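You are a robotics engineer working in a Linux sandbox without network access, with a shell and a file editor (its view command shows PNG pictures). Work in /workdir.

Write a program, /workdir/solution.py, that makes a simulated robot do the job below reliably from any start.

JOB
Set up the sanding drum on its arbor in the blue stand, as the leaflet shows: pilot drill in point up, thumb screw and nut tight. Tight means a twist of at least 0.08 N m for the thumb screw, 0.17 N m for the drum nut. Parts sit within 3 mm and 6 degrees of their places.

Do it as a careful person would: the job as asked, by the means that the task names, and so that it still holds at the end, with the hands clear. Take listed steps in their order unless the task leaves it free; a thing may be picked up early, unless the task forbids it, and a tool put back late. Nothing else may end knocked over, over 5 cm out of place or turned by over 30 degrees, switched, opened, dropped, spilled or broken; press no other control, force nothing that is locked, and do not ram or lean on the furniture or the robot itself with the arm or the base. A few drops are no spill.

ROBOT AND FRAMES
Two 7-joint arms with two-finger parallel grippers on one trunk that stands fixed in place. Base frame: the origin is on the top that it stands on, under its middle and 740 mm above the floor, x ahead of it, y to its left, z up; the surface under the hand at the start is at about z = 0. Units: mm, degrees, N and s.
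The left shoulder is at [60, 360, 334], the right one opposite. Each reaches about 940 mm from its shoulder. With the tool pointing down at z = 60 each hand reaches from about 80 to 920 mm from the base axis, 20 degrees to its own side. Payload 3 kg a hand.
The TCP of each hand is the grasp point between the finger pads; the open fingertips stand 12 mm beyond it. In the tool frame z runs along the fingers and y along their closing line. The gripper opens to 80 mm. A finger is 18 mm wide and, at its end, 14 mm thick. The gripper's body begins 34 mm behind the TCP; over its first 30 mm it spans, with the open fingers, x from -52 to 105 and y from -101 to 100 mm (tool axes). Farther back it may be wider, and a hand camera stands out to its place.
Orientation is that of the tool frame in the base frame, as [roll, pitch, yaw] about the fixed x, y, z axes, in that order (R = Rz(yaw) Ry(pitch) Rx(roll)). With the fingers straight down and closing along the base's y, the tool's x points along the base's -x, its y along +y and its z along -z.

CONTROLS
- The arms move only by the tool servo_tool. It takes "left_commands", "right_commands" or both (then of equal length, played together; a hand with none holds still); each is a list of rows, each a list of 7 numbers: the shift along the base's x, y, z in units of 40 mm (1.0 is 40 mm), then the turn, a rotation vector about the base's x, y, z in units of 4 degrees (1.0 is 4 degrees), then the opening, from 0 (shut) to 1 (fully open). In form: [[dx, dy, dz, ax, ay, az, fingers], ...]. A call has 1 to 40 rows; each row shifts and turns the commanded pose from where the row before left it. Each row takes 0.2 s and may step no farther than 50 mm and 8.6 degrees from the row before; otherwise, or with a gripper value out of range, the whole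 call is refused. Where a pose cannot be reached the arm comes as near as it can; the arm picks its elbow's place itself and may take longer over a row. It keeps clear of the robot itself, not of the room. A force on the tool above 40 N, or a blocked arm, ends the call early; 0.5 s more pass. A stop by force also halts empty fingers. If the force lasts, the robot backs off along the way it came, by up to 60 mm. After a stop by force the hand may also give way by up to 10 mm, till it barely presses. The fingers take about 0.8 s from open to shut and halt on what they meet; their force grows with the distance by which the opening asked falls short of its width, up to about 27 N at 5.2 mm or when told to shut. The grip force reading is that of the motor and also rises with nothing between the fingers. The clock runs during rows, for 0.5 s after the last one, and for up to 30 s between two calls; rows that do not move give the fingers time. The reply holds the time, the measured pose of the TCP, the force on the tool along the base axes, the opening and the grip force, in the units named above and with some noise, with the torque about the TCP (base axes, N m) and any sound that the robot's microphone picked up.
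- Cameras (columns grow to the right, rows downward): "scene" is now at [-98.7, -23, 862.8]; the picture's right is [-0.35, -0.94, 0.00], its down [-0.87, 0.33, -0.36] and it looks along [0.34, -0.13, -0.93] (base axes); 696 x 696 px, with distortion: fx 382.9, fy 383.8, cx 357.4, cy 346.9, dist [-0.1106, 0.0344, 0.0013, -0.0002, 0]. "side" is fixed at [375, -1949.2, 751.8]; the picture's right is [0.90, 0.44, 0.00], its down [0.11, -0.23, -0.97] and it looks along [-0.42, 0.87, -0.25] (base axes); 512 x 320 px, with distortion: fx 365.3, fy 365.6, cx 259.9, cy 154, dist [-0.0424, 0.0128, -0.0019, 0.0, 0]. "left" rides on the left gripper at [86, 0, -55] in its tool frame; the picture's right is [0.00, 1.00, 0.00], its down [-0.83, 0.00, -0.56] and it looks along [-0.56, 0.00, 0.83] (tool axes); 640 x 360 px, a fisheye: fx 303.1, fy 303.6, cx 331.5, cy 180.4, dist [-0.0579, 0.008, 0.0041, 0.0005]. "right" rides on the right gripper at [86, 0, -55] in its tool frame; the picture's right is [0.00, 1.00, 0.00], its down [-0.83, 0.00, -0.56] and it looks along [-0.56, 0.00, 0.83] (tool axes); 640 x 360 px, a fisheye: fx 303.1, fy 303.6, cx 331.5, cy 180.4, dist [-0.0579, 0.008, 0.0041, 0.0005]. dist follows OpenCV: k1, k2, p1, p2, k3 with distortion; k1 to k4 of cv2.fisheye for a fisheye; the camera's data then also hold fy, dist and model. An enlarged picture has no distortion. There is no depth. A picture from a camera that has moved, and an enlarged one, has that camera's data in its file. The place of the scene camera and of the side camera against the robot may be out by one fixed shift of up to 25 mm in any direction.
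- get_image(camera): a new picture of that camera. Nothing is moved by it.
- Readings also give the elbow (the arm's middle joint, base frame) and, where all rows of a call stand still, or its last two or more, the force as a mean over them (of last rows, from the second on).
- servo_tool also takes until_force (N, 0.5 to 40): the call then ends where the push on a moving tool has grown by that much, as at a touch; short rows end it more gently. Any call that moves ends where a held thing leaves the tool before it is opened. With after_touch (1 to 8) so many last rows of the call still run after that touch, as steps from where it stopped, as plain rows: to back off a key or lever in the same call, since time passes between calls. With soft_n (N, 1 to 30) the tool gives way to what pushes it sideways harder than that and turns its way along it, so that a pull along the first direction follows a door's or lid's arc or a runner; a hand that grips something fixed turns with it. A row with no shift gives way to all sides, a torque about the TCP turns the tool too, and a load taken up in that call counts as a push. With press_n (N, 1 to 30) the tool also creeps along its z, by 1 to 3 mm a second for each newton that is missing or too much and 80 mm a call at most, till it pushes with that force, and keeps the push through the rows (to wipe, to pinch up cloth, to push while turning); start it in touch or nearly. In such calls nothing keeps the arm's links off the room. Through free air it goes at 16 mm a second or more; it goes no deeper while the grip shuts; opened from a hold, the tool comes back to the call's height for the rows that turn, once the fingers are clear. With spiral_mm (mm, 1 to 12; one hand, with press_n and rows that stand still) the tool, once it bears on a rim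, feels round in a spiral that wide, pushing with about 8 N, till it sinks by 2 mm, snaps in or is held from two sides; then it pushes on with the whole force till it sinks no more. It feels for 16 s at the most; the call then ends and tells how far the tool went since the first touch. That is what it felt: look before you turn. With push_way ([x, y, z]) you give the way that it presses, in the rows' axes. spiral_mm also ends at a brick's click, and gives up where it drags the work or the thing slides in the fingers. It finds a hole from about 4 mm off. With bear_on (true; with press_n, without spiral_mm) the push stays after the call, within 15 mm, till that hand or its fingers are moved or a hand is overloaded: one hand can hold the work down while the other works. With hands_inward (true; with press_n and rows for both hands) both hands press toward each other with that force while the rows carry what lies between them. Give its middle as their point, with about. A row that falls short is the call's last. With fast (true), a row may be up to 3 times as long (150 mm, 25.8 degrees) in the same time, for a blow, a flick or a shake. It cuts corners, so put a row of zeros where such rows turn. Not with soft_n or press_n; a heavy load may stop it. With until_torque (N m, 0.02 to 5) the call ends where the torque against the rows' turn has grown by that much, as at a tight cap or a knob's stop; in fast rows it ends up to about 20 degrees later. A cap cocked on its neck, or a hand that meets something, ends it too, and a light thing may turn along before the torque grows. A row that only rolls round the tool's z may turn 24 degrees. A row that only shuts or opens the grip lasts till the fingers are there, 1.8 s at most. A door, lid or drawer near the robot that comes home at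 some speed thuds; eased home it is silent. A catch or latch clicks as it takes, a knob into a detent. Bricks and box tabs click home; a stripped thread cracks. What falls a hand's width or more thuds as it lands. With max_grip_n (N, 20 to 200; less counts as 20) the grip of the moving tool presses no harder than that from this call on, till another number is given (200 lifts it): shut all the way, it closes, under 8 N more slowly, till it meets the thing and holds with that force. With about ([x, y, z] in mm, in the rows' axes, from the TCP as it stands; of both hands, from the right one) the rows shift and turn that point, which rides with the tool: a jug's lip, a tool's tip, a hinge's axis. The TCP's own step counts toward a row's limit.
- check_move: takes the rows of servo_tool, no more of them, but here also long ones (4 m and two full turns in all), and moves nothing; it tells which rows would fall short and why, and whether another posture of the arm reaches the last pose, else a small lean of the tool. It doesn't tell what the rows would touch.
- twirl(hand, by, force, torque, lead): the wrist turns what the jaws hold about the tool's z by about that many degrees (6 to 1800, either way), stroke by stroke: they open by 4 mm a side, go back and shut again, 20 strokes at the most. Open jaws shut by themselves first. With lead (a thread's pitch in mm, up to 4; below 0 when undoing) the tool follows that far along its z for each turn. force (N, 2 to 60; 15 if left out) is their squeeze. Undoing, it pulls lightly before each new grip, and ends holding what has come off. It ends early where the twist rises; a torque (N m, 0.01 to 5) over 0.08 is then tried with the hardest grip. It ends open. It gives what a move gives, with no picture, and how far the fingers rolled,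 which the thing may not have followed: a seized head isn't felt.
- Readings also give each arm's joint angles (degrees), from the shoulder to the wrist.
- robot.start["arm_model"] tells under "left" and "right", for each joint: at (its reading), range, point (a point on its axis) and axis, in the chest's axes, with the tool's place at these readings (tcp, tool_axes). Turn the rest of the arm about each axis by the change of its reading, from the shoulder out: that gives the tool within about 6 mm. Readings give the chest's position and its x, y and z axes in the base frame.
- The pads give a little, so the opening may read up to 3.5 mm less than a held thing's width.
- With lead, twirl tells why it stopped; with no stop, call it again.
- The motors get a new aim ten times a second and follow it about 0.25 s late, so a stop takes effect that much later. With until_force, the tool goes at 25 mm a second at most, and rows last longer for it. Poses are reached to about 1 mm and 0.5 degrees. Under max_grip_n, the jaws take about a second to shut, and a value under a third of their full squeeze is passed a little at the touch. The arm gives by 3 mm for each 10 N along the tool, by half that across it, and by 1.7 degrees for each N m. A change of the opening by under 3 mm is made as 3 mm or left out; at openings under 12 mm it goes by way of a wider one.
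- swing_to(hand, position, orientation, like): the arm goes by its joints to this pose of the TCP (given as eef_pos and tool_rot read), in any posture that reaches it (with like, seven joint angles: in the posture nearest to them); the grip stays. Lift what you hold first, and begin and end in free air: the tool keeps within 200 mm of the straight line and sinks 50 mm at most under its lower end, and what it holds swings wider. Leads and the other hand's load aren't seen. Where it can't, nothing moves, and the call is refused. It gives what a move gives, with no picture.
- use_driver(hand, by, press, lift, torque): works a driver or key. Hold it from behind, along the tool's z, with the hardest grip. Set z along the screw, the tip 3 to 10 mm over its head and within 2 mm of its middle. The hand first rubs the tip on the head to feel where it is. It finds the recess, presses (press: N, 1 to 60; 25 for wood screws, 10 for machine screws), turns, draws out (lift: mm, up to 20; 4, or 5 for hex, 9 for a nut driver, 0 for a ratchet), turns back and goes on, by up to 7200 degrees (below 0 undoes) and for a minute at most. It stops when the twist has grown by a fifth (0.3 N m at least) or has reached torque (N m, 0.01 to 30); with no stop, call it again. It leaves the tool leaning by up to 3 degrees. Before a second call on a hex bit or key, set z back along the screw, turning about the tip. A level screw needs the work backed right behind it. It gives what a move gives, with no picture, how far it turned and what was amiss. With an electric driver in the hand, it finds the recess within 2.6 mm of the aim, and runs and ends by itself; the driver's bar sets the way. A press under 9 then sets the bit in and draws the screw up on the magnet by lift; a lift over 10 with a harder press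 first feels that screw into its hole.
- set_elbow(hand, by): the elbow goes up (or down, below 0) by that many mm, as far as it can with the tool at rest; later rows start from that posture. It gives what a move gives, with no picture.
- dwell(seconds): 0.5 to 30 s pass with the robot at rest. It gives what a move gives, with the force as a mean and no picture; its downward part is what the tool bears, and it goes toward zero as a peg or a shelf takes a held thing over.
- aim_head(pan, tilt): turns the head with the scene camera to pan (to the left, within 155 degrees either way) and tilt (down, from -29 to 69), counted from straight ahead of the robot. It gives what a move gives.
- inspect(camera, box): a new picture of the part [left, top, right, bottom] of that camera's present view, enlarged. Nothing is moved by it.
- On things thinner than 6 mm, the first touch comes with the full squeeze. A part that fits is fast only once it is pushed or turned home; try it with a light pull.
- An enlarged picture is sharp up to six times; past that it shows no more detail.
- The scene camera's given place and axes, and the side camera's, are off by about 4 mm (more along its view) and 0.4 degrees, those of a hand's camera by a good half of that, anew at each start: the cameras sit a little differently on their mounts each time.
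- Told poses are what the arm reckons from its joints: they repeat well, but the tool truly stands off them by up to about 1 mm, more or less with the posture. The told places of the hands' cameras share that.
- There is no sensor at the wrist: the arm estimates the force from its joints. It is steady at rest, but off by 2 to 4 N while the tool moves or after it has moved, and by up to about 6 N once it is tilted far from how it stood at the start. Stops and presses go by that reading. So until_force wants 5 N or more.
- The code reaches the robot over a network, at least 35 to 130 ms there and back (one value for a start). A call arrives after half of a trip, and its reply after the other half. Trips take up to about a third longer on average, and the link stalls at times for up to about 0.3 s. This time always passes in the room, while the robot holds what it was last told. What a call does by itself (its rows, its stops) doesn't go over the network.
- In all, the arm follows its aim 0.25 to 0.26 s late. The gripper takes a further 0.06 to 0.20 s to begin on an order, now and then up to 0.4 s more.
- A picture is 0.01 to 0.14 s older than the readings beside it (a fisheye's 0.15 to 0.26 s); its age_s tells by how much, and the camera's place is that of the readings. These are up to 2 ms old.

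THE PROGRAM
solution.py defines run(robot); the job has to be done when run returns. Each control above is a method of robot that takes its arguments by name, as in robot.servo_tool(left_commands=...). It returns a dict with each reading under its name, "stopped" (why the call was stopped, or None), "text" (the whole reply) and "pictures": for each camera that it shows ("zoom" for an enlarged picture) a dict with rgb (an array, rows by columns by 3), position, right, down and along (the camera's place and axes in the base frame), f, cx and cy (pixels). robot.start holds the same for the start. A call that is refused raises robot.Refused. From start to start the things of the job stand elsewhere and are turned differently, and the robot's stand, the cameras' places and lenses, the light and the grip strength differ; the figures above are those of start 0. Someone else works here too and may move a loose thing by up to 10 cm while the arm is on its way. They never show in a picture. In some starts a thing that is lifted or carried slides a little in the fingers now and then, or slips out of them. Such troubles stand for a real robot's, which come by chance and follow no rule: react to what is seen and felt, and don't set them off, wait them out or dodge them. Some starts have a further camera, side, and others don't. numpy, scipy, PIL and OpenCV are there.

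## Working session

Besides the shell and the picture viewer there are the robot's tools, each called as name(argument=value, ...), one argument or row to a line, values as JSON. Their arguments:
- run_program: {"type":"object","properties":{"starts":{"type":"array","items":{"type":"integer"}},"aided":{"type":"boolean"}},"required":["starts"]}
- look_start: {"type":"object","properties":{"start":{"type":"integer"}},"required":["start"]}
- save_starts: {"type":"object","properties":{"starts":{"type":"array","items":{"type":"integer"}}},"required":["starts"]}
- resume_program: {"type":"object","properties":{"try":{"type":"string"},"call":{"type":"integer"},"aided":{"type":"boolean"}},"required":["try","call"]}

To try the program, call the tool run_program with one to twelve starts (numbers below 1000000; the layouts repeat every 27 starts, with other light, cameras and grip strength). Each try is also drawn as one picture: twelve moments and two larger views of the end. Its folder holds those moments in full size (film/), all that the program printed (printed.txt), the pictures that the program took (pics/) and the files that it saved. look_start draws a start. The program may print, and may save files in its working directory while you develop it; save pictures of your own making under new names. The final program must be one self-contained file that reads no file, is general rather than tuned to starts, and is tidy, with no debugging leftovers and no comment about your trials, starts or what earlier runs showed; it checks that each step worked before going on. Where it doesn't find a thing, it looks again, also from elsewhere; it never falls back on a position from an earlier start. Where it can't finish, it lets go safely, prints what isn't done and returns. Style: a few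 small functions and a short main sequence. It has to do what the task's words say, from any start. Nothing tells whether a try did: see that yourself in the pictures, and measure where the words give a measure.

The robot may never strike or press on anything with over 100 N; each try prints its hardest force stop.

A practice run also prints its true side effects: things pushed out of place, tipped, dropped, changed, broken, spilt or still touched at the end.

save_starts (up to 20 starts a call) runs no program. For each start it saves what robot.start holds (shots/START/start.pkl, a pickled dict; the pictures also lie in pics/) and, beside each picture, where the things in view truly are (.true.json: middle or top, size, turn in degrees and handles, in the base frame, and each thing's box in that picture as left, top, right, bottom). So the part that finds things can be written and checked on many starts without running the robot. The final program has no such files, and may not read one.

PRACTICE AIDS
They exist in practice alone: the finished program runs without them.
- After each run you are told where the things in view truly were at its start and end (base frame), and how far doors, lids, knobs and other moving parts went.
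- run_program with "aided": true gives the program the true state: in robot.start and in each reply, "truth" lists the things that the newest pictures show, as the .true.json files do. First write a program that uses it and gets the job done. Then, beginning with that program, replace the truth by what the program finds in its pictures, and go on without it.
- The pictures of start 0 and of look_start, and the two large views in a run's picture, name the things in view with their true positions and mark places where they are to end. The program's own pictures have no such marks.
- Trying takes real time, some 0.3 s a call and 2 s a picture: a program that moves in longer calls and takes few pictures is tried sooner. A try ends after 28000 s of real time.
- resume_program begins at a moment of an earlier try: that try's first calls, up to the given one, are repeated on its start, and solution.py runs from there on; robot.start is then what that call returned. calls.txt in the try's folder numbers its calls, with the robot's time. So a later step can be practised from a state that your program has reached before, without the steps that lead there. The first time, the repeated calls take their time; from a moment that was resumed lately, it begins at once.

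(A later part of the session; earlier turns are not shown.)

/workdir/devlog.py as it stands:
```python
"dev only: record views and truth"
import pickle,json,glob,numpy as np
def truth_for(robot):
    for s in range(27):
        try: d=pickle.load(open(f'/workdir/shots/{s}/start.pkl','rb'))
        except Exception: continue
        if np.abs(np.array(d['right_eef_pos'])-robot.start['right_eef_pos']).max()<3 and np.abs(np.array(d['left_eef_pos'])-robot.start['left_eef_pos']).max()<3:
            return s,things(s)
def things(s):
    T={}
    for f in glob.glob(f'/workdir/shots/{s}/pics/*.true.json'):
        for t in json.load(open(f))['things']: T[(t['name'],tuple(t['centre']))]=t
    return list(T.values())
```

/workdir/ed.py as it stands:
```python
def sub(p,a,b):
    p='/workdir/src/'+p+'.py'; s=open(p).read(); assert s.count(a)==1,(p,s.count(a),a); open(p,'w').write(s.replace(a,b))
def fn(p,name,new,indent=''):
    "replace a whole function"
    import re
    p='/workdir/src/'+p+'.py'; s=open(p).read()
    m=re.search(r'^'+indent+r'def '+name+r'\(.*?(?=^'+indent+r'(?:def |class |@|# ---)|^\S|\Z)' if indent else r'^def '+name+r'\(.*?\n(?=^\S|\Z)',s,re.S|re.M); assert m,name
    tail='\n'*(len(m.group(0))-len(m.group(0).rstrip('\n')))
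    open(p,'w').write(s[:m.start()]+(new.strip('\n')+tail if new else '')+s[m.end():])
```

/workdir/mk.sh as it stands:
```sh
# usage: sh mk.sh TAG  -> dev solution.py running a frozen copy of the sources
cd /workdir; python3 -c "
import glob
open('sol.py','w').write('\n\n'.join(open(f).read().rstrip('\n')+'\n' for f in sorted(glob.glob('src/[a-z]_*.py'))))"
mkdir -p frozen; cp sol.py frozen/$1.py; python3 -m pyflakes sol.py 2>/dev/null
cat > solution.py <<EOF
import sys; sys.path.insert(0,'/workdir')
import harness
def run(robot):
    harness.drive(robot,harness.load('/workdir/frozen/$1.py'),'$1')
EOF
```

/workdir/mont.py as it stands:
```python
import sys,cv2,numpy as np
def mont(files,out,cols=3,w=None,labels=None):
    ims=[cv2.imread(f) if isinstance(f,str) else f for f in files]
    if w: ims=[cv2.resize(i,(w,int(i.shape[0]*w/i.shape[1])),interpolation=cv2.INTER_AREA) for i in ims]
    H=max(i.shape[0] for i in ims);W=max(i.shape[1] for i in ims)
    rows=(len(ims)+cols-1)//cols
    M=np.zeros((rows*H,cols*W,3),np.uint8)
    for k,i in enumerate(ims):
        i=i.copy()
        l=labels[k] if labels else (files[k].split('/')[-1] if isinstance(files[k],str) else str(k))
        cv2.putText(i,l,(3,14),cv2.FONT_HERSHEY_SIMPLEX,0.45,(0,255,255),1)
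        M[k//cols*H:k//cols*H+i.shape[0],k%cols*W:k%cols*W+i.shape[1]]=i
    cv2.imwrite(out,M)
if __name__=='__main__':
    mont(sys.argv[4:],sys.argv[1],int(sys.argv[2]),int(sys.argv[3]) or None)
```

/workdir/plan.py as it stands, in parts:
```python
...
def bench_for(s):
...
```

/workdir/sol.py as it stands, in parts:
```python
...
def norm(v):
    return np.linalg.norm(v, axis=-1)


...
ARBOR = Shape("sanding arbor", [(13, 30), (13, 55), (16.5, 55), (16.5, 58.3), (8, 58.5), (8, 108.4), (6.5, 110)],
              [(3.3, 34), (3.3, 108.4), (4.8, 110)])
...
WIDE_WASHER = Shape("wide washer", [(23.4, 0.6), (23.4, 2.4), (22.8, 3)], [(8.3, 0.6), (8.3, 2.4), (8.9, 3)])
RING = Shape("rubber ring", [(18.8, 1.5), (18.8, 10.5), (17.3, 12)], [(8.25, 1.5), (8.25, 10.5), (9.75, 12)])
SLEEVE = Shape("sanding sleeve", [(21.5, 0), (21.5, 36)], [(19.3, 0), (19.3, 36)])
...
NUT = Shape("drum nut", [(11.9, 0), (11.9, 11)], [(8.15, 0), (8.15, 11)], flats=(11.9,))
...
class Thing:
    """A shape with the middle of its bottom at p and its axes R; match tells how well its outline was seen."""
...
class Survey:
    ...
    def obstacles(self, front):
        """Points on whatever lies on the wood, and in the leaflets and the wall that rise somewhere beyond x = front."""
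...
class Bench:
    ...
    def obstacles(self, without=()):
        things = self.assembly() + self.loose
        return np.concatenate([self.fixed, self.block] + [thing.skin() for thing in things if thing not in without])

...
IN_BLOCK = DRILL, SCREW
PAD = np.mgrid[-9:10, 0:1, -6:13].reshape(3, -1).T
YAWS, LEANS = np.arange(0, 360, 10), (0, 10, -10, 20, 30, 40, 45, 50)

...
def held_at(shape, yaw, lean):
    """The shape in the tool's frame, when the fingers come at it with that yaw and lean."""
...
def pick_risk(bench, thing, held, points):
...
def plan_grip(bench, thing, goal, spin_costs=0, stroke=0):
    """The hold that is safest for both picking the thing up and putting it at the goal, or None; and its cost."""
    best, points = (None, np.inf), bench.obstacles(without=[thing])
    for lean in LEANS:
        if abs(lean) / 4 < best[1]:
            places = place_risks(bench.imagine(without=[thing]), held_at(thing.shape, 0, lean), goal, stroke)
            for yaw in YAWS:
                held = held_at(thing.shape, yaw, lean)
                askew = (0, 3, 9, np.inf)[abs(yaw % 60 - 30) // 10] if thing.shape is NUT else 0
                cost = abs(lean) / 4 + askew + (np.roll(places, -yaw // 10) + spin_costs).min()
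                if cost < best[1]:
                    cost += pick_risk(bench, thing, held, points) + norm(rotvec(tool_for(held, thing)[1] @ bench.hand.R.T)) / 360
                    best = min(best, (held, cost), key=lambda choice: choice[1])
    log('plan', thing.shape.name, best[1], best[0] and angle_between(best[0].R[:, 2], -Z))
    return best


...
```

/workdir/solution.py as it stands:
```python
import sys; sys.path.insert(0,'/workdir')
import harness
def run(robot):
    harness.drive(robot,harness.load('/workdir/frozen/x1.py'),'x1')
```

```bash
cd /workdir && python3 - <<'EOF'
from ed import *
sub('e_handling','(0, 10, -10, 20, 30, 40, 45, 50)','(0, 10, -10, 20, -20, 25, 30, 35, 40, 45, 50)')
sub('e_handling','''            for yaw in YAWS:
                held = held_at(thing.shape, yaw, lean)''','''            for yaw in range(0, 360, 5):
                held = held_at(thing.shape, yaw, lean)''')
EOF
sh mk.sh x1; cat > rnd.py <<'EOF'
"map of where a part cannot be picked"
from plan import *
s=int(sys.argv[1]); sh={'r':RING,'n':NUT,'w':WIDE_WASHER,'s':SLEEVE,'a':ARBOR}[sys.argv[2]]
b=bench_for(s); S=b.stand; b.loose=[t for t in b.loose if t.shape in IN_BLOCK]; P=b.obstacles()
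print(s,S.p)
for x in range(int(S.p[0])+120,40,-20):
    row=''
    for y in range(int(S.p[1])+300,int(S.p[1])-300,-20):
        t=Thing(sh,np.array([x,y,0.]))
        if norm((P[P[:,2]<60]-t.p)[:,:2]).min()<sh.radius+8 or (abs(x-S.p[0])<40+sh.radius and abs(y-S.p[1])<50+sh.radius): row+=' #'; continue
        ok=None
        for lean in LEANS:
            if any(pick_risk(b,t,held_at(sh,yaw,lean),P)<99 for yaw in range(0,360,5) if sh is not NUT or yaw%60): ok=lean; break
        row+=' X' if ok is None else ' .' if ok==0 else ' %d'%(abs(ok)//10)
    print('%4d'%x,row,flush=True)
EOF
(timeout 550 python3 rnd.py 13 r > /tmp/p1.txt & timeout 550 python3 rnd.py 4 n > /tmp/p2.txt; wait); cat /tmp/p1.txt /tmp/p2.txt
```

```text
13 [ 355. -335.    0.]
 475  . . . . . . . . . . . . . . 1 1 . . . . . . . . . . . . . .
 455  . . . . . . . . . . . . . . . . . . . . . . . . . . . . . .
 435  . . . . . . . . . . . . . . . . . . . . . . . . . . . . . .
 415  . . . . . . . . . . . . . . 1 2 1 . . . . . . . . . . . . .
 395  . . . . . . . . . . . . # # # # # # # . . . . . . . . . . .
 375  . . . . . . . . . . . . # # # # # # # . . . . . . . . . . .
 355  . . . . 1 2 1 1 . . . 1 # # # # # # # 1 1 1 . . . . . . . .
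 335  . # # # # # # # # # 1 1 # # # # # # # 2 1 1 1 1 . . . . . .
 315  . # # # # # # # # # # X # # # # # # # 2 2 2 1 1 1 1 . . . .
 295  . # # # # # # # # # # X X 3 4 X 4 3 3 2 2 2 2 2 1 1 1 . . .
 275  . # # # # # # # # # X X X X 4 X 5 4 3 3 2 2 2 2 2 1 1 1 . .
 255  . . . . X X X X X X X X 4 3 X X 5 4 4 3 2 2 2 2 2 2 2 1 1 .
 235  . . . 1 1 2 4 X X X X 3 3 3 4 X X 4 3 3 3 3 2 2 2 2 2 2 1 1
 215  . . . 1 1 2 X X X 2 3 3 3 3 4 4 4 4 4 3 3 3 3 2 2 2 2 2 1 1
 195  . . 1 1 1 2 2 2 2 3 3 3 4 4 4 4 4 4 4 4 4 3 3 3 2 2 2 2 2 1
 175  . . 1 1 2 2 2 2 3 3 3 4 4 5 5 X X X X 5 4 4 3 3 3 2 2 2 2 1
 155  . . 1 1 2 2 2 2 3 3 4 4 5 X X # # # # X X 4 4 3 3 3 2 2 2 2
 135  . 1 1 2 2 2 2 3 3 3 4 5 X # # # # # # # X X 4 4 3 3 2 2 2 2
 115  . 1 2 2 2 2 2 3 3 4 5 X # # # # # # # # # X 5 4 3 3 3 2 2 2
  95  2 1 2 2 3 3 3 3 3 4 5 X # # # X X X X # # # X 4 4 3 3 2 2 2
  75  X X 3 3 3 3 3 3 4 4 X # # # X X X X X # # # X 5 4 3 3 2 2 2
  55  # # X 4 5 4 4 4 4 4 X # # # X X X X X X # # X 5 4 3 3 2 2 2
4 [305. -85.   0.]
 425  . . . . . 1 2 1 1 1 1 2 1 2 X X 2 2 2 2 2 2 2 2 2 2 1 . . .
 405  . . . . . 1 1 1 1 1 1 1 1 1 1 2 1 1 . . . . . . . . . . . .
 385  . . . . . . . . . . . . . . . 1 . . . . . . . . . . . . . .
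 365  . . . . . . . . . . . . . . 1 X 1 . . . . . . . 1 1 1 1 1 1
 345  . . . . . . . . . . . . # # # # # # # . . . 1 1 1 1 1 1 1 1
 325  . . . . . . . . . . . . # # # # # # # . . 1 1 1 1 2 2 2 2 2
 305  . . . . 1 2 1 1 . . . . # # # # # # # 1 1 1 1 2 2 2 2 2 2 2
 285  . # # # # # # # # # . . # # # # # # # 1 1 2 2 2 2 2 2 2 2 2
 265  . # # # # # # # # # . . # # # # # # # 1 2 2 2 2 2 2 2 2 2 2
 245  . # # # # # # # # # . . . . 1 2 1 3 1 2 2 2 2 2 2 3 3 3 3 3
 225  . # # # # # # # # # . . . . . . 1 1 2 2 2 2 2 3 3 3 3 3 3 3
 205  . . . . 1 2 1 1 . . . . . . . 1 1 2 2 2 2 2 3 3 3 4 4 4 4 4
 185  . . . . . . . . . . . . . . . 1 1 2 2 2 2 3 3 3 4 4 4 5 5 5
 165  . . . . . . . . . . . . . . 1 1 2 2 2 2 3 3 3 4 4 5 X X X X
 145  . . . . . . . . . . . . . . 1 1 2 2 2 2 3 3 4 4 5 X X # # #
 125  . . . . . . . . . . . . . . 1 2 2 2 2 2 3 3 4 5 X # # # # #
 105  . . . . . . . . . 1 2 2 1 1 1 2 2 2 2 3 3 4 4 X X # # X X X
  85  . . . . . . . 1 2 X X X X 5 2 2 3 3 3 3 3 4 5 X # # X X X X
  65  1 . . . . . 1 2 X # # # # X X 4 4 4 4 3 4 4 5 X # # X X X X
  45  1 . . . . . 2 X # # # # # # X 5 X X 5 4 4 4 5 X # # X X X X
```

```bash
cd /workdir && sh mk.sh c2 && cat summ.py lg.sh
```

```text
"python3 summ.py TAG: one short block per log"
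import sys,glob,re
for f in sorted(glob.glob(f'/workdir/logs/{sys.argv[1]}_*.txt'),key=lambda f:(len(f),f)):
    L=open(f).read().split('\n'); out=[]; step='-'
    for i,l in enumerate(L):
        w=l.split()
        if len(w)<4: continue
        if w[3]=='STEP': step=''.join(x[:3] for x in w[5:] if not x[0].isdigit()) or 'clr'
        if w[3]=='PRINT' and 'set up' not in l: out.append(f"{w[0]} {w[1]} {w[2]} [{step}] "+re.sub(r'stopped in |\(right hand\)|the force on the tool|Trying again: |\(the readings.*|\(hand on.*','',' '.join(w[4:]))[:90])
        if w[3]=='put': out.append(f"{w[0]} [{step}] put down {w[5][1:]}")
        if l.startswith('Traceback'): out.append('CRASH '+' | '.join(x.strip() for x in L[i:] if x.startswith('  File') or x[:1].isalpha())[-260:])
    n=sum(' stroke ' in l for l in L)
    print(f.split('/')[-1][:-4],'DONE' if any('set up' in l for l in L) else 'NOT DONE',[l for l in L if l][-1][:60] if 'END' not in L[-2] else L[-2].split()[0],f"strokes {n} spirals {sum('twisted None' in l for l in L)} refused {sum('REFUSED' in l for l in L)}")
    for o in out[:int(sys.argv[2]) if len(sys.argv)>2 else 8]: print('    ',o)
# usage: sh lg.sh LOG [extra grep -v pattern]
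grep -v "found\|swing\|^ *[~^]*$\|^    \|${2:-zzzz}" /workdir/logs/$1.txt | sed 's/stopped stopped in row/stop/; s/ (right hand)//; s/the force on the tool//; s/  */ /g' | cut -c1-${W:-170}
```

run_program(
  starts=[0,7,13],
  aided=true,
)

```text
start 0: the program ran to its end; ended at 1130 s after 590 calls; force stops 1, the hardest at 44 N; side effects: none; picture: runs/040_start0/film.png
truly, at the start (base frame, mm): sanding arbor middle [303.0, -89.0, 55.0], turned -177.0 degrees; pilot drill middle [305.0, 60.0, 59.0], turned 90.0 degrees; wide washer middle [394.0, 79.0, 2.0], turned 88.0 degrees; rubber ring middle [296.0, -218.0, 6.0], turned 103.0 degrees; rubber ring middle [267.0, -367.0, 6.0], turned -67.0 degrees; rubber ring middle [440.0, -320.0, 6.0], turned -71.0 degrees; sanding sleeve middle [197.0, -221.0, 18.0], turned -137.0 degrees; brass washer middle [159.0, 123.0, 2.0], turned -140.0 degrees; thumb screw middle [305.0, 10.0, 34.0], turned 90.0 degrees; drum nut middle [411.0, -397.0, 6.0], turned 86.0 degrees; leaflet middle [595.0, -138.0, 133.0], turned -94.0 degrees; spur plate middle [442.0, 290.0, 14.0], turned -90.0 degrees
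truly, at the end (base frame, mm): sanding arbor middle [355.0, -135.0, 110.0], turned -96.0 degrees; pilot drill middle [355.0, -135.0, 144.0], turned 115.0 degrees; wide washer middle [355.0, -134.0, 115.0], turned -120.0 degrees; rubber ring middle [355.0, -135.0, 147.0], turned 91.0 degrees; rubber ring middle [355.0, -135.0, 123.0], turned -92.0 degrees; rubber ring middle [355.0, -135.0, 135.0], turned -88.0 degrees; sanding sleeve middle [355.0, -135.0, 135.0], turned -152.0 degrees; brass washer middle [354.0, -135.0, 154.0], turned -153.0 degrees; thumb screw middle [353.0, -150.0, 97.0], turned -6.0 degrees; drum nut middle [355.0, -135.0, 161.0], turned 21.0 degrees; pin link middle [265.0, 760.0, 29.0], turned -90.0 degrees; leaflet middle [595.0, -138.0, 133.0], turned -94.0 degrees
Trying again: the rubber ring has moved
The sanding drum is set up.
/workdir/logs/c2_0

start 7: the program ran to its end; ended at 692 s after 405 calls; force stops 0; side effects: none; picture: runs/040_start7/film.png
truly, at the start (base frame, mm): sanding arbor middle [331.0, -81.0, 55.0], turned 160.0 degrees; pilot drill middle [205.0, 10.0, 59.0], turned 90.0 degrees; wide washer middle [301.0, 96.0, 8.0], turned 82.0 degrees; rubber ring middle [287.0, -266.0, 6.0], turned -37.0 degrees; rubber ring middle [269.0, -359.0, 6.0], turned -89.0 degrees; rubber ring middle [197.0, -346.0, 6.0], turned 131.0 degrees; sanding sleeve middle [389.0, -437.0, 18.0], turned 27.0 degrees; brass washer middle [137.0, 65.0, 2.0], turned 157.0 degrees; thumb screw middle [205.0, -40.0, 34.0], turned 90.0 degrees; drum nut middle [318.0, -361.0, 6.0], turned 174.0 degrees; leaflet middle [540.0, -178.0, 133.0], turned -90.0 degrees; spur plate middle [342.0, 240.0, 14.0], turned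 -90.0 degrees
truly, at the end (base frame, mm): sanding arbor middle [255.0, -185.0, 110.0], turned -93.0 degrees; pilot drill middle [205.0, 10.0, 59.0], turned 90.0 degrees; wide washer middle [301.0, 96.0, 8.0], turned 82.0 degrees; rubber ring middle [287.0, -266.0, 6.0], turned -37.0 degrees; rubber ring middle [269.0, -359.0, 6.0], turned -89.0 degrees; rubber ring middle [197.0, -346.0, 6.0], turned 131.0 degrees; sanding sleeve middle [389.0, -437.0, 18.0], turned 27.0 degrees; brass washer middle [137.0, 65.0, 2.0], turned 157.0 degrees; thumb screw middle [205.0, -40.0, 34.0], turned 90.0 degrees; drum nut middle [318.0, -361.0, 6.0], turned 174.0 degrees; leaflet middle [540.0, -178.0, 133.0], turned -90.0 degrees; pin link middle [165.0, 710.0, 29.0], turned -90.0 degrees; bush link middle [255.0, 710.0, 17.0], turned -90.0 degrees
Trying again: stopped in row 5 (right hand): the held thing left the tool; the commanded pose is now the measured one
Trying again: the wide washer cannot be gripped
Trying again: no sanding arbor was found
Stopped: the sanding arbor could not be mounted. Not done: sanding arbor, pilot drill, thumb screw, wide washer, rubber ring, rubber ring, rubber ring, sanding sleeve, brass washer, drum nut
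/workdir/logs/c2_7

start 13: the program ran to its end; ended at 1640 s after 861 calls; force stops 0; side effects: none; picture: runs/040_start13/film.png
truly, at the start (base frame, mm): sanding arbor middle [404.0, -356.0, 55.0], turned -171.0 degrees; pilot drill middle [305.0, -140.0, 59.0], turned 90.0 degrees; wide washer middle [539.0, -104.0, 2.0], turned 55.0 degrees; rubber ring middle [405.0, -545.0, 6.0], turned 34.0 degrees; rubber ring middle [168.0, -626.0, 6.0], turned 126.0 degrees; rubber ring middle [249.0, -266.0, 6.0], turned -16.0 degrees; sanding sleeve middle [313.0, -452.0, 18.0], turned 128.0 degrees; brass washer middle [459.0, -411.0, 2.0], turned 93.0 degrees; thumb screw middle [305.0, -190.0, 34.0], turned 90.0 degrees; drum nut middle [465.0, -355.0, 6.0], turned 76.0 degrees; spur plate middle [442.0, 90.0, 14.0], turned -90.0 degrees; inner plate middle [355.0, 90.0, 14.0], turned -90.0 degrees; leaflet middle [607.0, -434.0, 133.0], turned -87.0 degrees; inner plate middle [280.0, 90.0, 14.0], turned -90.0 degrees; lock collar middle [465.0, 217.0, 6.0], turned 90.0 degrees; lock collar middle [465.0, 275.0, 6.0], turned 90.0 degrees
truly, at the end (base frame, mm): sanding arbor middle [355.0, -335.0, 110.0], turned -90.0 degrees; pilot drill middle [356.0, -335.0, 144.0], turned 105.0 degrees; wide washer middle [355.0, -335.0, 116.0], turned 60.0 degrees; rubber ring middle [355.0, -335.0, 123.0], turned -7.0 degrees; rubber ring middle [355.0, -335.0, 135.0], turned 114.0 degrees; rubber ring middle [355.0, -335.0, 147.0], turned -175.0 degrees; sanding sleeve middle [355.0, -336.0, 135.0], turned 129.0 degrees; brass washer middle [463.0, -391.0, 2.0], turned 98.0 degrees; thumb screw middle [355.0, -351.0, 97.0], turned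 -180.0 degrees; drum nut middle [467.0, -359.0, 6.0], turned 74.0 degrees; leaflet middle [607.0, -434.0, 133.0], turned -87.0 degrees
Trying again: stopped in row 3 (right hand): the held thing left the tool; the commanded pose is now the measured one
Trying again: the drum nut is not between the fingers
Trying again: the drum nut is not between the fingers
Trying again: the drum nut is not between the fingers
Trying again: the drum nut is not between the fingers
Trying again: the drum nut is not between the fingers
Trying again: the drum nut is not between the fingers
Trying again: the drum nut is not between the fingers
Trying again: the drum nut is not between the fingers
Trying again: the drum nut is not between the fingers
Stopped: the brass washer could not be mounted. Not done: brass washer, drum nut
/workdir/logs/c2_13
```

```bash
cd /workdir && python3 summ.py c2
```

```text
c2_0 DONE 1130s strokes 34 spirals 2 refused 0
     510s c262 v57 [rubrin] the rubber ring has moved
c2_7 NOT DONE 692s strokes 0 spirals 0 refused 0
     205s c113 v36 [sanarb] row 5 : the held thing left the tool; the commanded pose is now the measured one
     256s c141 v52 [sanarb] the wide washer cannot be gripped
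     305s c165 v66 [sanarb] no sanding arbor was found
     689s c404 v123 [sanarb] Stopped: the sanding arbor could not be mounted. Not done: sanding arbor, pilot drill, thu
c2_13 NOT DONE 1640s strokes 16 spirals 3 refused 0
     840s c434 v93 [brawas] row 3 : the held thing left the tool; the commanded pose is now the measured one
     929s c482 v110 [brawas] the drum nut is not between the fingers
     1015s c529 v127 [brawas] the drum nut is not between the fingers
     1103s c576 v144 [brawas] the drum nut is not between the fingers
     1190s c623 v161 [brawas] the drum nut is not between the fingers
     1278s c670 v178 [brawas] the drum nut is not between the fingers
     1365s c717 v195 [brawas] the drum nut is not between the fingers
     1451s c763 v212 [brawas] the drum nut is not between the fingers
```

```bash
cd /workdir && W=175 sh lg.sh c2_7 'xxx' | sed -n 1,60p; W=150 sh lg.sh c2_0 xxx | tail -32
```

```text
48s c39 v17 stands [0.51 0.54 0.36 0.36 0.54 0.57] -89.23
48s c39 v17 stand <stand [ 255.1 -184.5 0. ] t0.0 m0.00> [ 0.54 1.18 -1.38 -0.17 0.11 -0.03]
84s c45 v19 rod 0.29 0.14
84s c45 v19 STEP clear_the_stand
84s c45 v19 plan brass washer inf None
84s c45 v19 plan brass washer inf None
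84s c45 v19 plan sanding sleeve 5.31 20.00
84s c45 v19 plan drum nut 7.33 25.00
84s c45 v19 plan wide washer 6.36 20.00
84s c45 v19 plan rubber ring 13.37 40.00
84s c45 v19 plan rubber ring inf None
84s c45 v19 plan rubber ring 16.21 40.00
84s c45 v19 plan rubber ring inf None
84s c45 v19 plan rubber ring 12.92 30.00
84s c45 v19 STEP mount sanding arbor 0
103s c49 v21 examined <arbor [331. -80.3 0.1] t0.1 m0.57 err[0.1 0.6 0.1] T(t0 y160)>
107s c51 v22 hole 0.09 -10.00 256 <arbor [331.5 -80.4 0. ] t0.0 m0.32 err[0.5 0.6 0. ] T(t0 y160)>
115s c55 v23 hole 0.37 160.00 152 <arbor [331.2 -80.9 0. ] t0.0 m0.36 err[0.2 0.1 0. ] T(t0 y160)>
115s c55 v23 plan sanding arbor 6.39 25.00
120s c58 v24 last look <arbor [330.8 -80.5 0. ] t0.0 m0.61 err[-0.2 0.5 -0. ] T(t0 y160)> 1.08 [-0.28 -0.13 0. ]
128s c63 v24 short 0.62 F [ 0.4 -1.2 -0.1] M [0.01 0.28 0.16]
129s c64 v24 gripped 15.20 [-43.09 0. 96.09]
129s c65 v25 in hand <arbor [331.4 -80.1 0. ] t0.0 m0.61 err[0.4 0.9 0. ] T(t0 y160)> change 1.14 [-0.63 -0.91 0.51] 0.24 0.49 0.50 w 15.20 TRUE[-20.3 -0.7 46. ]
131s c66 v25 place risks 0.00 0 2
138s c70 v26 in hand <arbor [ 268.3 -157.9 94.2] t0.6 m0.53 err[-0.6 0.5 -0.8] T(t1 y-87)> change 1.34 [-3.31 0.9 3.86] 0.46 0.46 0.53 w 15.20 TRUE[-22.8 0.3 49.4]
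138s c71 v27 holder <stand [ 255. -184.7 0. ] t0.0 m0.42> [-0.12 -0.19 0. ]
146s c77 v27 stop 5: changed by as much as [ 255.7 -184.2 192. ] F [ 0.5 1.1 -2.7] M [-0.08 -0.01 0.07]
146s c77 v27 slid 28.31 F [ 0.5 1.1 -2.7] M [-0.08 -0.01 0.07]
147s c78 v27 twisted 5 27.12
152s c80 v27 twisted -5 1.01
161s c86 v29 confirm <arbor [ 254.9 -184.3 54.5] t0.2 m0.50 err[-0.2 0.5 -0.5] T(t0 y-91)> [-0.2 -0.17 -0.52]
164s c88 v30 hole 0.02 -41.21 256 <arbor [ 254.9 -184.1 54.5] t0.2 m0.49 err[-0.2 0.7 -0.5] T(t0 y-91)>
172s c92 v31 hole 0.09 -49.21 172 <arbor [ 254.7 -184.1 54.5] t0.2 m0.34 err[-0.4 0.7 -0.5] T(t0 y-91)>
174s c94 v32 hole 0.09 -49.21 172 <arbor [ 254.4 -184.4 54.5] t0.2 m0.49 err[-0.7 0.4 -0.5] T(t0 y-91)>
178s c96 v33 hole 0.09 -49.21 72 <arbor [ 254.7 -184.8 54.5] t0.2 m0.59 err[-0.4 0. -0.5] T(t0 y-91)>
185s c100 v34 hole 0.09 -57.21 72 <arbor [ 255.2 -184.1 54.5] t0.2 m0.34 err[ 0.1 0.7 -0.5] T(t0 y-91)>
185s c100 v34 plan sanding arbor 6.80 25.00
194s c105 v35 last look <arbor [ 255.1 -184.8 54.5] t0.0 m0.58 err[ 0.1 0.2 -0.5] T(t0 y-91)> 1.15 [ 0.16 -0.44 -0. ]
202s c110 v35 short 0.54 F [1.2 0.8 0.5] M [ 0.01 -0.19 0.01]
204s c111 v35 gripped 15.60 [-43.55 0. 95.9 ]
204s c112 v36 in hand <arbor [ 255.5 -184.8 54.5] t0.0 m0.58 err[ 0.5 0.2 -0.5] T(t0 y-91)> change 0.74 [-0.45 0.58 0.58] 0.01 0.47 0.47 w 15.60 TRUE[-19.7 0.3 45.8]
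205s c113 v36 stop 5: the held thing left the tool; the commanded [ 255.5 -183.4 199.9] F [ 1.4 0.6 -1.1] M [ 0.09 -0.13 -0.12]
205s c113 v36 PRINT Trying again: stopped in row 5: the held thing left the tool; the commanded pose is now the measured one
250s c137 v50 rod 0.26 0.12
256s c141 v52 examined <washer [301.1 96.3 6.9] t17.0 m0.62 err[-0.3 0.4 0.3] T(t16 y82)>
256s c141 v52 plan wide washer inf None
256s c141 v52 PRINT Trying again: the wide washer cannot be gripped
305s c165 v66 rod 0.26 0.11
315s c171 v68 confirm <arbor [ 254.6 -184.7 54.3] t0.1 m0.56 err[-0.5 0.3 -0.7] T(t0 y-90)> [ 0.18 -0.47 -0.68]
318s c173 v69 hole 0.02 -91.21 256 <arbor [ 255.1 -184.6 54.3] t0.1 m0.49 err[-0. 0.5 -0.7] T(t0 y-90)>
325s c177 v70 hole 0.08 -47.21 172 <arbor [ 254. -184.5 54.3] t0.1 m0.35 err[-1.1 0.5 -0.7] T(t0 y-90)>
327s c179 v71 hole 0.08 -47.21 172 <arbor [ 254.2 -185.1 54.3] t0.1 m0.50 err[-0.9 -0. -0.7] T(t0 y-90)>
331s c181 v72 hole 0.08 -47.21 72 <arbor [ 254.8 -185.3 54.3] t0.1 m0.62 err[-0.3 -0.2 -0.7] T(t0 y-90)>
338s c185 v73 hole 0.12 -71.21 72 <arbor [ 254.5 -184.2 54.3] t0.1 m0.36 err[-0.6 0.9 -0.7] T(t0 y-90)>
338s c185 v73 plan sanding arbor 7.14 25.00
348s c190 v74 last look <arbor [ 255. -184.9 54.3] t0.0 m0.57 err[-0. 0.1 -0.7] T(t0 y-90)> 1.03 [ 0.34 -0.15 0. ]
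356s c195 v74 short 0.20 F [1.9 1. 0.5] M [0.01 0.11 0.32]
358s c196 v74 gripped 15.20 [-43.64 0. 95.37]
358s c197 v75 in hand <arbor [ 254.8 -184.6 54.3] t0.0 m0.57 err[-0.2 0.4 -0.7] T(t0 y-90)> change 0.17 [-0.41 -0.13 0.38] 0.20 0.43 0.43 w 15.20 TRUE[-20.1 -0.3 44.9]
360s c198 v75 place risks 0.08 0 2
889s c501 v112 gripped 23.70 [ 0.55 0. 15.4 ]
889s c502 v113 in hand <nut [ 410.1 -397.8 0. ] t0.0 m0.51 err[ 0.1 -0.8 -0.5] T(t0 y80)> change 0.76 [-0.66 0.6 0.6 ] 0.43 0.53 0.56 w 23.70 TRUE[0. 
891s c503 v113 place risks 0.00 0 21
897s c507 v114 in hand <nut [ 399.3 -108.7 211.4] t0.3 m0.51 err[ 0.3 -0.7 -0.1] T(t1 y60)> change 0.44 [-0.86 0.03 1.09] 0.45 0.46 0.50 w 23.70 TRUE[
897s c508 v115 holder <spindle [ 354.5 -134.3 55. ] t0.0 m0.31 err[-0.5 0.7 0. ] T(t0 y-90)> [-0.59 -0.04 0. ]
913s c519 v115 stop 5: changed by as much as [ 355.3 -134.9 177.3] F [ 0.7 -0.2 1.3] M [ 0.01 0.14 -0.06]
913s c519 v115 slid 6.40 F [ 0.7 -0.2 1.3] M [ 0.01 0.14 -0.06]
925s c522 v115 stroke 0 90 -90 twist 0.07 23.50 [-0.17 0.32 6. ]
939s c525 v115 stroke 1 90 -80 twist 0.07 23.40 [ 1.07 -0.67 5.5 ]
950s c528 v115 stroke 2 40 -70 twist -0.10 23.50 [0.11 0.63 5. ]
961s c531 v115 stroke 3 50 -60 twist -0.01 23.50 [-0.43 0.74 4.7 ]
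972s c534 v115 stroke 4 60 -90 twist -0.03 23.40 [0.3 0.7 4.3]
986s c537 v115 stroke 5 90 -80 twist -0.01 23.40 [-0.41 0.24 4.3 ]
997s c540 v115 stroke 6 40 -70 twist -0.05 23.40 [-0.12 0.7 2.9 ]
1008s c543 v115 stroke 7 50 -60 twist 0.00 23.40 [0.24 1.09 2.5 ]
1020s c546 v115 stroke 8 60 -90 twist 0.05 23.40 [ 0.59 -0.27 1.6 ]
1035s c549 v115 stroke 9 90 -80 twist 0.01 23.40 [ 1.39 -0.66 1.1 ]
1045s c552 v115 stroke 10 40 -70 twist 0.17 26.70 [0.24 0.94 1.3 ]
1054s c554 v115 stop 14: passed its limit at 4 [ 374.8 -133.7 173.5] F [ 4.8 -1.3 1.5] M [-0.18 -0.05 -0.06]
1071s c561 v115 stroke 12 50 -90 twist -0.01 23.50 [-0.14 0.15 0.9 ]
1085s c564 v115 stroke 13 90 -80 twist 0.07 26.00 [ 0.09 -0.07 1.2 ]
1096s c567 v115 stroke 14 40 -70 twist 0.21 26.60 [ 0.49 -0.39 1.9 ]
1105s c573 v117 confirm <nut [ 355.1 -135.3 155.5] t0.7 m0.42 err[ 0.1 -0.2 -0. ] T(t0 y21)> [ 0.04 -0.97 -0.01]
1105s c573 v117 plan drum nut 0.01 0.00
1111s c578 v118 last look <nut [ 354.8 -134.8 155.5] t0.0 m0.38 err[-0.2 0.2 0. ] T(t0 y21)> 0.91 [-0.23 -0.5 0. ]
1118s c583 v118 short -0.31 F [-0.8 0.6 1.4] M [-0.03 -0.09 0.08]
1120s c584 v118 gripped 24.60 [ 0.06 0. 14.7 ]
1120s c585 v119 in hand <nut [ 355.1 -134.5 155.5] t0.0 m0.38 err[0.1 0.5 0. ] T(t0 y21)> change 0.54 [0.19 0.25 0.31] 0.81 0.23 0.19 w 24.60 TRUE[0.5
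1121s c586 v119 slid 0.00 F [-0.3 0.2 1.5] M [-0.02 -0.01 0.2 ]
1126s c589 v119 PRINT The sanding drum is set up.
1130s c590 v119 FINAL [arbor[355.0, -135.0, 110.0] drill[355.0, -135.0, 144.0] washer[355.0, -134.0, 115.0] ring[355.0, -135.0, 147.0] ring[355.0, -13
1130s c590 v119 END real 1751 cpu 100
```

```bash
cd /workdir && W=165 sh lg.sh c2_13 'xxx' | awk '/STEP mount brass/{f=1} f' | sed -n 1,32p; grep found logs/c2_13.txt | sed -n 11,16p | cut -c1-150
```

```text
810s c415 v89 STEP mount brass washer 97.50
821s c421 v91 examined <washer [ 458.9 -411.3 0.1] t0.5 m0.82 err[-0.1 -0.3 -0.4] T(t0 y93)>
821s c421 v91 plan brass washer 8.84 10.00
827s c424 v92 last look <washer [ 459. -410.8 0. ] t0.0 m0.74 err[-0. 0.2 -0.5] T(t0 y93)> 0.91 [0.05 0.47 0. ]
834s c429 v92 stop 6: changed by as much as [ 457.5 -411. 13.8] F [-2. -1.4 0.2] M [ 0.2 -0.3 -0.19]
834s c429 v92 short 0.01 F [-2. -1.4 0.2] M [ 0.2 -0.3 -0.19]
837s c431 v92 gripped 32.50 [-4.17 0. 14.5 ]
837s c432 v93 in hand <washer [ 458.9 -411. -0. ] t0.0 m0.74 err[-1.1 0. -0.5] T(t0 y92)> change 1.42 [-0.47 -0.54 -0.9 ] 0.24 0.72 0.72 w 32.50 TRUE[-4.8 0.1 12.3]
839s c433 v93 place risks 1.58 10 13
840s c434 v93 stop 3: the held thing left the tool; the commanded [ 457. -411.1 117.6] F [-1.9 -1.1 -1. ] M [ 0.12 -0.05 -0.28]
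840s c434 v93 PRINT Trying again: stopped in row 3: the held thing left the tool; the commanded pose is now the measured one
885s c462 v107 examined <washer [ 463. -391.6 -0.1] t0.6 m0.82 err[-0. -0.6 -0.6] T(t0 y98)>
885s c462 v107 plan brass washer inf None
885s c462 v107 plan brass washer 13.39 10.00
906s c470 v109 examined <nut [ 465. -355.3 -0.3] t1.1 m0.62 err[-0. -0.4 -0.8] T(t0 y76)>
906s c470 v109 plan drum nut 17.16 10.00
919s c475 v110 last look <nut [ 464.7 -355.6 0. ] t0.0 m0.53 err[-0.3 -0.6 -0.5] T(t0 y76)> 0.88 [-0.3 -0. 0. ]
926s c480 v110 short 0.79 F [-2. -0.8 1. ] M [ 0.14 -0.24 -0.18]
929s c482 v110 gripped 26.60 [-1.3 0. 17.24]
929s c482 v110 PRINT Trying again: the drum nut is not between the fingers
978s c512 v124 examined <washer [ 462.8 -391.6 -0.6] t1.1 m0.80 err[-0.2 -0.6 -1.1] T(t0 y98)>
978s c512 v124 plan brass washer inf None
978s c512 v124 plan brass washer 17.33 10.00
995s c518 v126 examined <nut [ 465.2 -356.3 -0. ] t1.2 m0.68 err[ 0. -0.3 -0.5] T(t0 y76)>
995s c518 v126 plan drum nut 21.09 10.00
1006s c523 v127 last look <nut [ 465. -356.3 0. ] t0.0 m0.55 err[-0. -0.3 -0.5] T(t0 y76)> 0.81 [ 0.03 -0. 0. ]
1014s c528 v127 short 0.32 F [-1.2 -0.5 -0.1] M [ 0.17 -0.08 -0.06]
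1015s c529 v127 gripped 26.90 [-2.17 0. 16.37]
1015s c529 v127 PRINT Trying again: the drum nut is not between the fingers
1065s c559 v141 examined <washer [ 463. -391.6 -0.2] t0.8 m0.82 err[-0. -0.6 -0.7] T(t0 y98)>
1065s c559 v141 plan brass washer inf None
1065s c559 v141 plan brass washer 21.46 10.00
861s c454 v105 found <washer [ 463.7 -392.2    0.1] t1.9 m0.93 err[ 0.7 -1.2 -0.4] T(t0 y98)>
861s c454 v105 found <nut [ 466.4 -355.7    0.8] t6.5 m0.80 err[ 0.8 -0.8  0.3] T(t0 y76)>
953s c504 v122 found <washer [ 464.  -391.7    0.9] t0.4 m0.97 err[ 1.  -0.7  0.4] T(t0 y98)>
953s c504 v122 found <nut [ 466.9 -356.2    0.8] t3.6 m0.86 err[ 1.5 -0.2  0.3] T(t0 y76)>
1039s c551 v139 found <washer [ 463.2 -392.6    2.1] t1.2 m0.96 err[ 0.2 -1.6  1.6] T(t0 y98)>
1039s c551 v139 found <nut [ 466.6 -357.5    1.8] t5.2 m0.83 err[ 0.1 -1.6  1.3] T(t0 y76)>
```

```bash
cd /workdir && grep -n "examined\|last look" logs/c2_13.txt | sed -n 16,22p | cut -c1-60; cat vw.py; cat off.py
```

```text
143:765s c387 v84 last look <sleeve [ 312.6 -452.7    0. ] t
153:821s c421 v91 examined <washer [ 458.9 -411.3    0.1] t0
155:827s c424 v92 last look <washer [ 459.  -410.8    0. ] t
165:885s c462 v107 examined <washer [ 463.  -391.6   -0.1] t
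168:906s c470 v109 examined <nut [ 465.  -355.3   -0.3] t1.1
170:919s c475 v110 last look <nut [ 464.7 -355.6    0. ] t0.
176:978s c512 v124 examined <washer [ 462.8 -391.6   -0.6] t
# python3 vw.py LOG cols width n n n... : views with the things logged at them
from off import *
V,T=logged(sys.argv[1]); ims=[]; ns=[]
for a in sys.argv[4:]:
    ns+=range(int(a.split('-')[0]),int(a.split('-')[-1])+1)
for n in ns:
    th=[t for k,m,ts in T for t in ts if m==n or (m==n+1 and k in('examined','confirm'))]
    ims.append(draw(V[n],th))
mont(ims,'v/a.png',int(sys.argv[2]),int(sys.argv[3]),labels=[str(n) for n in ns])
"dev only: load recorded views"
import sys; sys.path.insert(0,'/workdir'); sys.path.insert(0,'/workdir/src')
import pickle,cv2,numpy as np,importlib,time
from mont import mont
import devlog
np.set_printoptions(precision=2,suppress=True,linewidth=200)
def build():
    import glob
    src='\n\n'.join(open(f).read().rstrip('\n')+'\n' for f in sorted(glob.glob('/workdir/src/[a-z]_*.py')))
    open('/workdir/sol.py','w').write(src)
if __name__=='__main__' or sys.argv[0].endswith('.py') and 'robot_link' not in sys.argv[0]: build()
from sol import *
def mk(d):
    a=d['told_axes']
    v=View(dict(f=d['f'],cx=d['middle'][0],cy=d['middle'][1],position=d['told_origin'],right=a[:,0],down=a[:,1],along=a[:,2],rgb=cv2.imdecode(d['rgb'],1)),d['tool'],np.zeros(6))
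    for k in ('name','P','p','tag'):
        if k in d: setattr(v,k,d[k])
    return v
def load(s,pre='d1'):
    D=pickle.load(open(f'/workdir/data/{pre}_{s}.pkl','rb'))
    for k in ('survey','cal','close'):
        if k in D: D[k]=[mk(d) for d in D[k]]
    D['T']=devlog.things(s); return D
STARTS=[1,3,4,6,8,10,11,14,15]
def bgr(v): return np.ascontiguousarray(v.rgb[...,::-1])
def draw(v,things,size=None,zoom=1,gamma=0.8):
    im=(255*(bgr(v)/255.)**gamma).astype(np.uint8)
    if zoom!=1: im=cv2.resize(im,None,fx=zoom,fy=zoom,interpolation=cv2.INTER_CUBIC)
    for t in things:
        P,_=t.shape.outline((v.origin-t.p)@t.R)
        for u in (v.pixels(t.p+P@t.R.T)+.5)*zoom-.5: cv2.circle(im,(int(round(u[0]*16)),int(round(u[1]*16))),16,(0,255,0),-1,cv2.LINE_AA,4)
    if size:
        t=things[0]; u=v.pixels(t.at(t.shape.height*.7))*zoom; im=cv2.getRectSubPix(im,(size,size),(float(u[0]),float(u[1])))
    return im
def tr(D,name): return [np.array(t['centre'],float) for t in D['T'] if t['name']==name]
def calib(D,verbose=False):
    S=tr(D,'pilot drill')[0]*[1,1,0]+[50,-195,0]
    for v in D['cal']: v.correct(np.zeros(6))
    ts=[fit(Thing(STAND,S,turn(Z,-90)),[v],[3,3,3,0,0,2]) for v in D['cal']]
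    m,p=camera_mount(D['cal'],ts); res=[]
    for v,t in zip(D['cal'],ts):
        q=(t.at(85)-v.origin)@v.axes; v.correct(m); e=v.origin+v.axes@q-p-85*Z; s=unit(p+85*Z-v.origin)
        res.append((e@s,norm(e-(e@s)*s),t.match))
    for k in ('survey','close'):
        for v in D.get(k,[]): v.correct(m)
    D['mount']=m; D['stand']=p; res=np.array(res)
    if verbose: print(D['s'],m,(p-S)[:2],'range',res[:,0],'lat',res[:,1].max().round(2),'m',res[:,2].min().round(2))
SHAPES={s.name:s for s in globals().values() if isinstance(s,Shape)}
def logged(name):
    V={}; T=[]
    with open(f'/workdir/logs/{name}.pkl','rb') as f:
        while True:
            try: r=pickle.load(f)
            except Exception: break
            if r[0]=='view':
                d=r[1]; v=View.__new__(View); v.__dict__.update(d); v.rgb=np.ascontiguousarray(cv2.imdecode(d['rgb'],1)[...,::-1]); v.fields={}; V[d['n']]=v
            else: T.append((r[1],r[2],[Thing(SHAPES[n],p,R) for n,p,R in r[3]]))
    return V,T
```

```bash
cd /workdir && python3 vw.py c2_13 3 400 108-110 125-127
```

```text
(no output)
```

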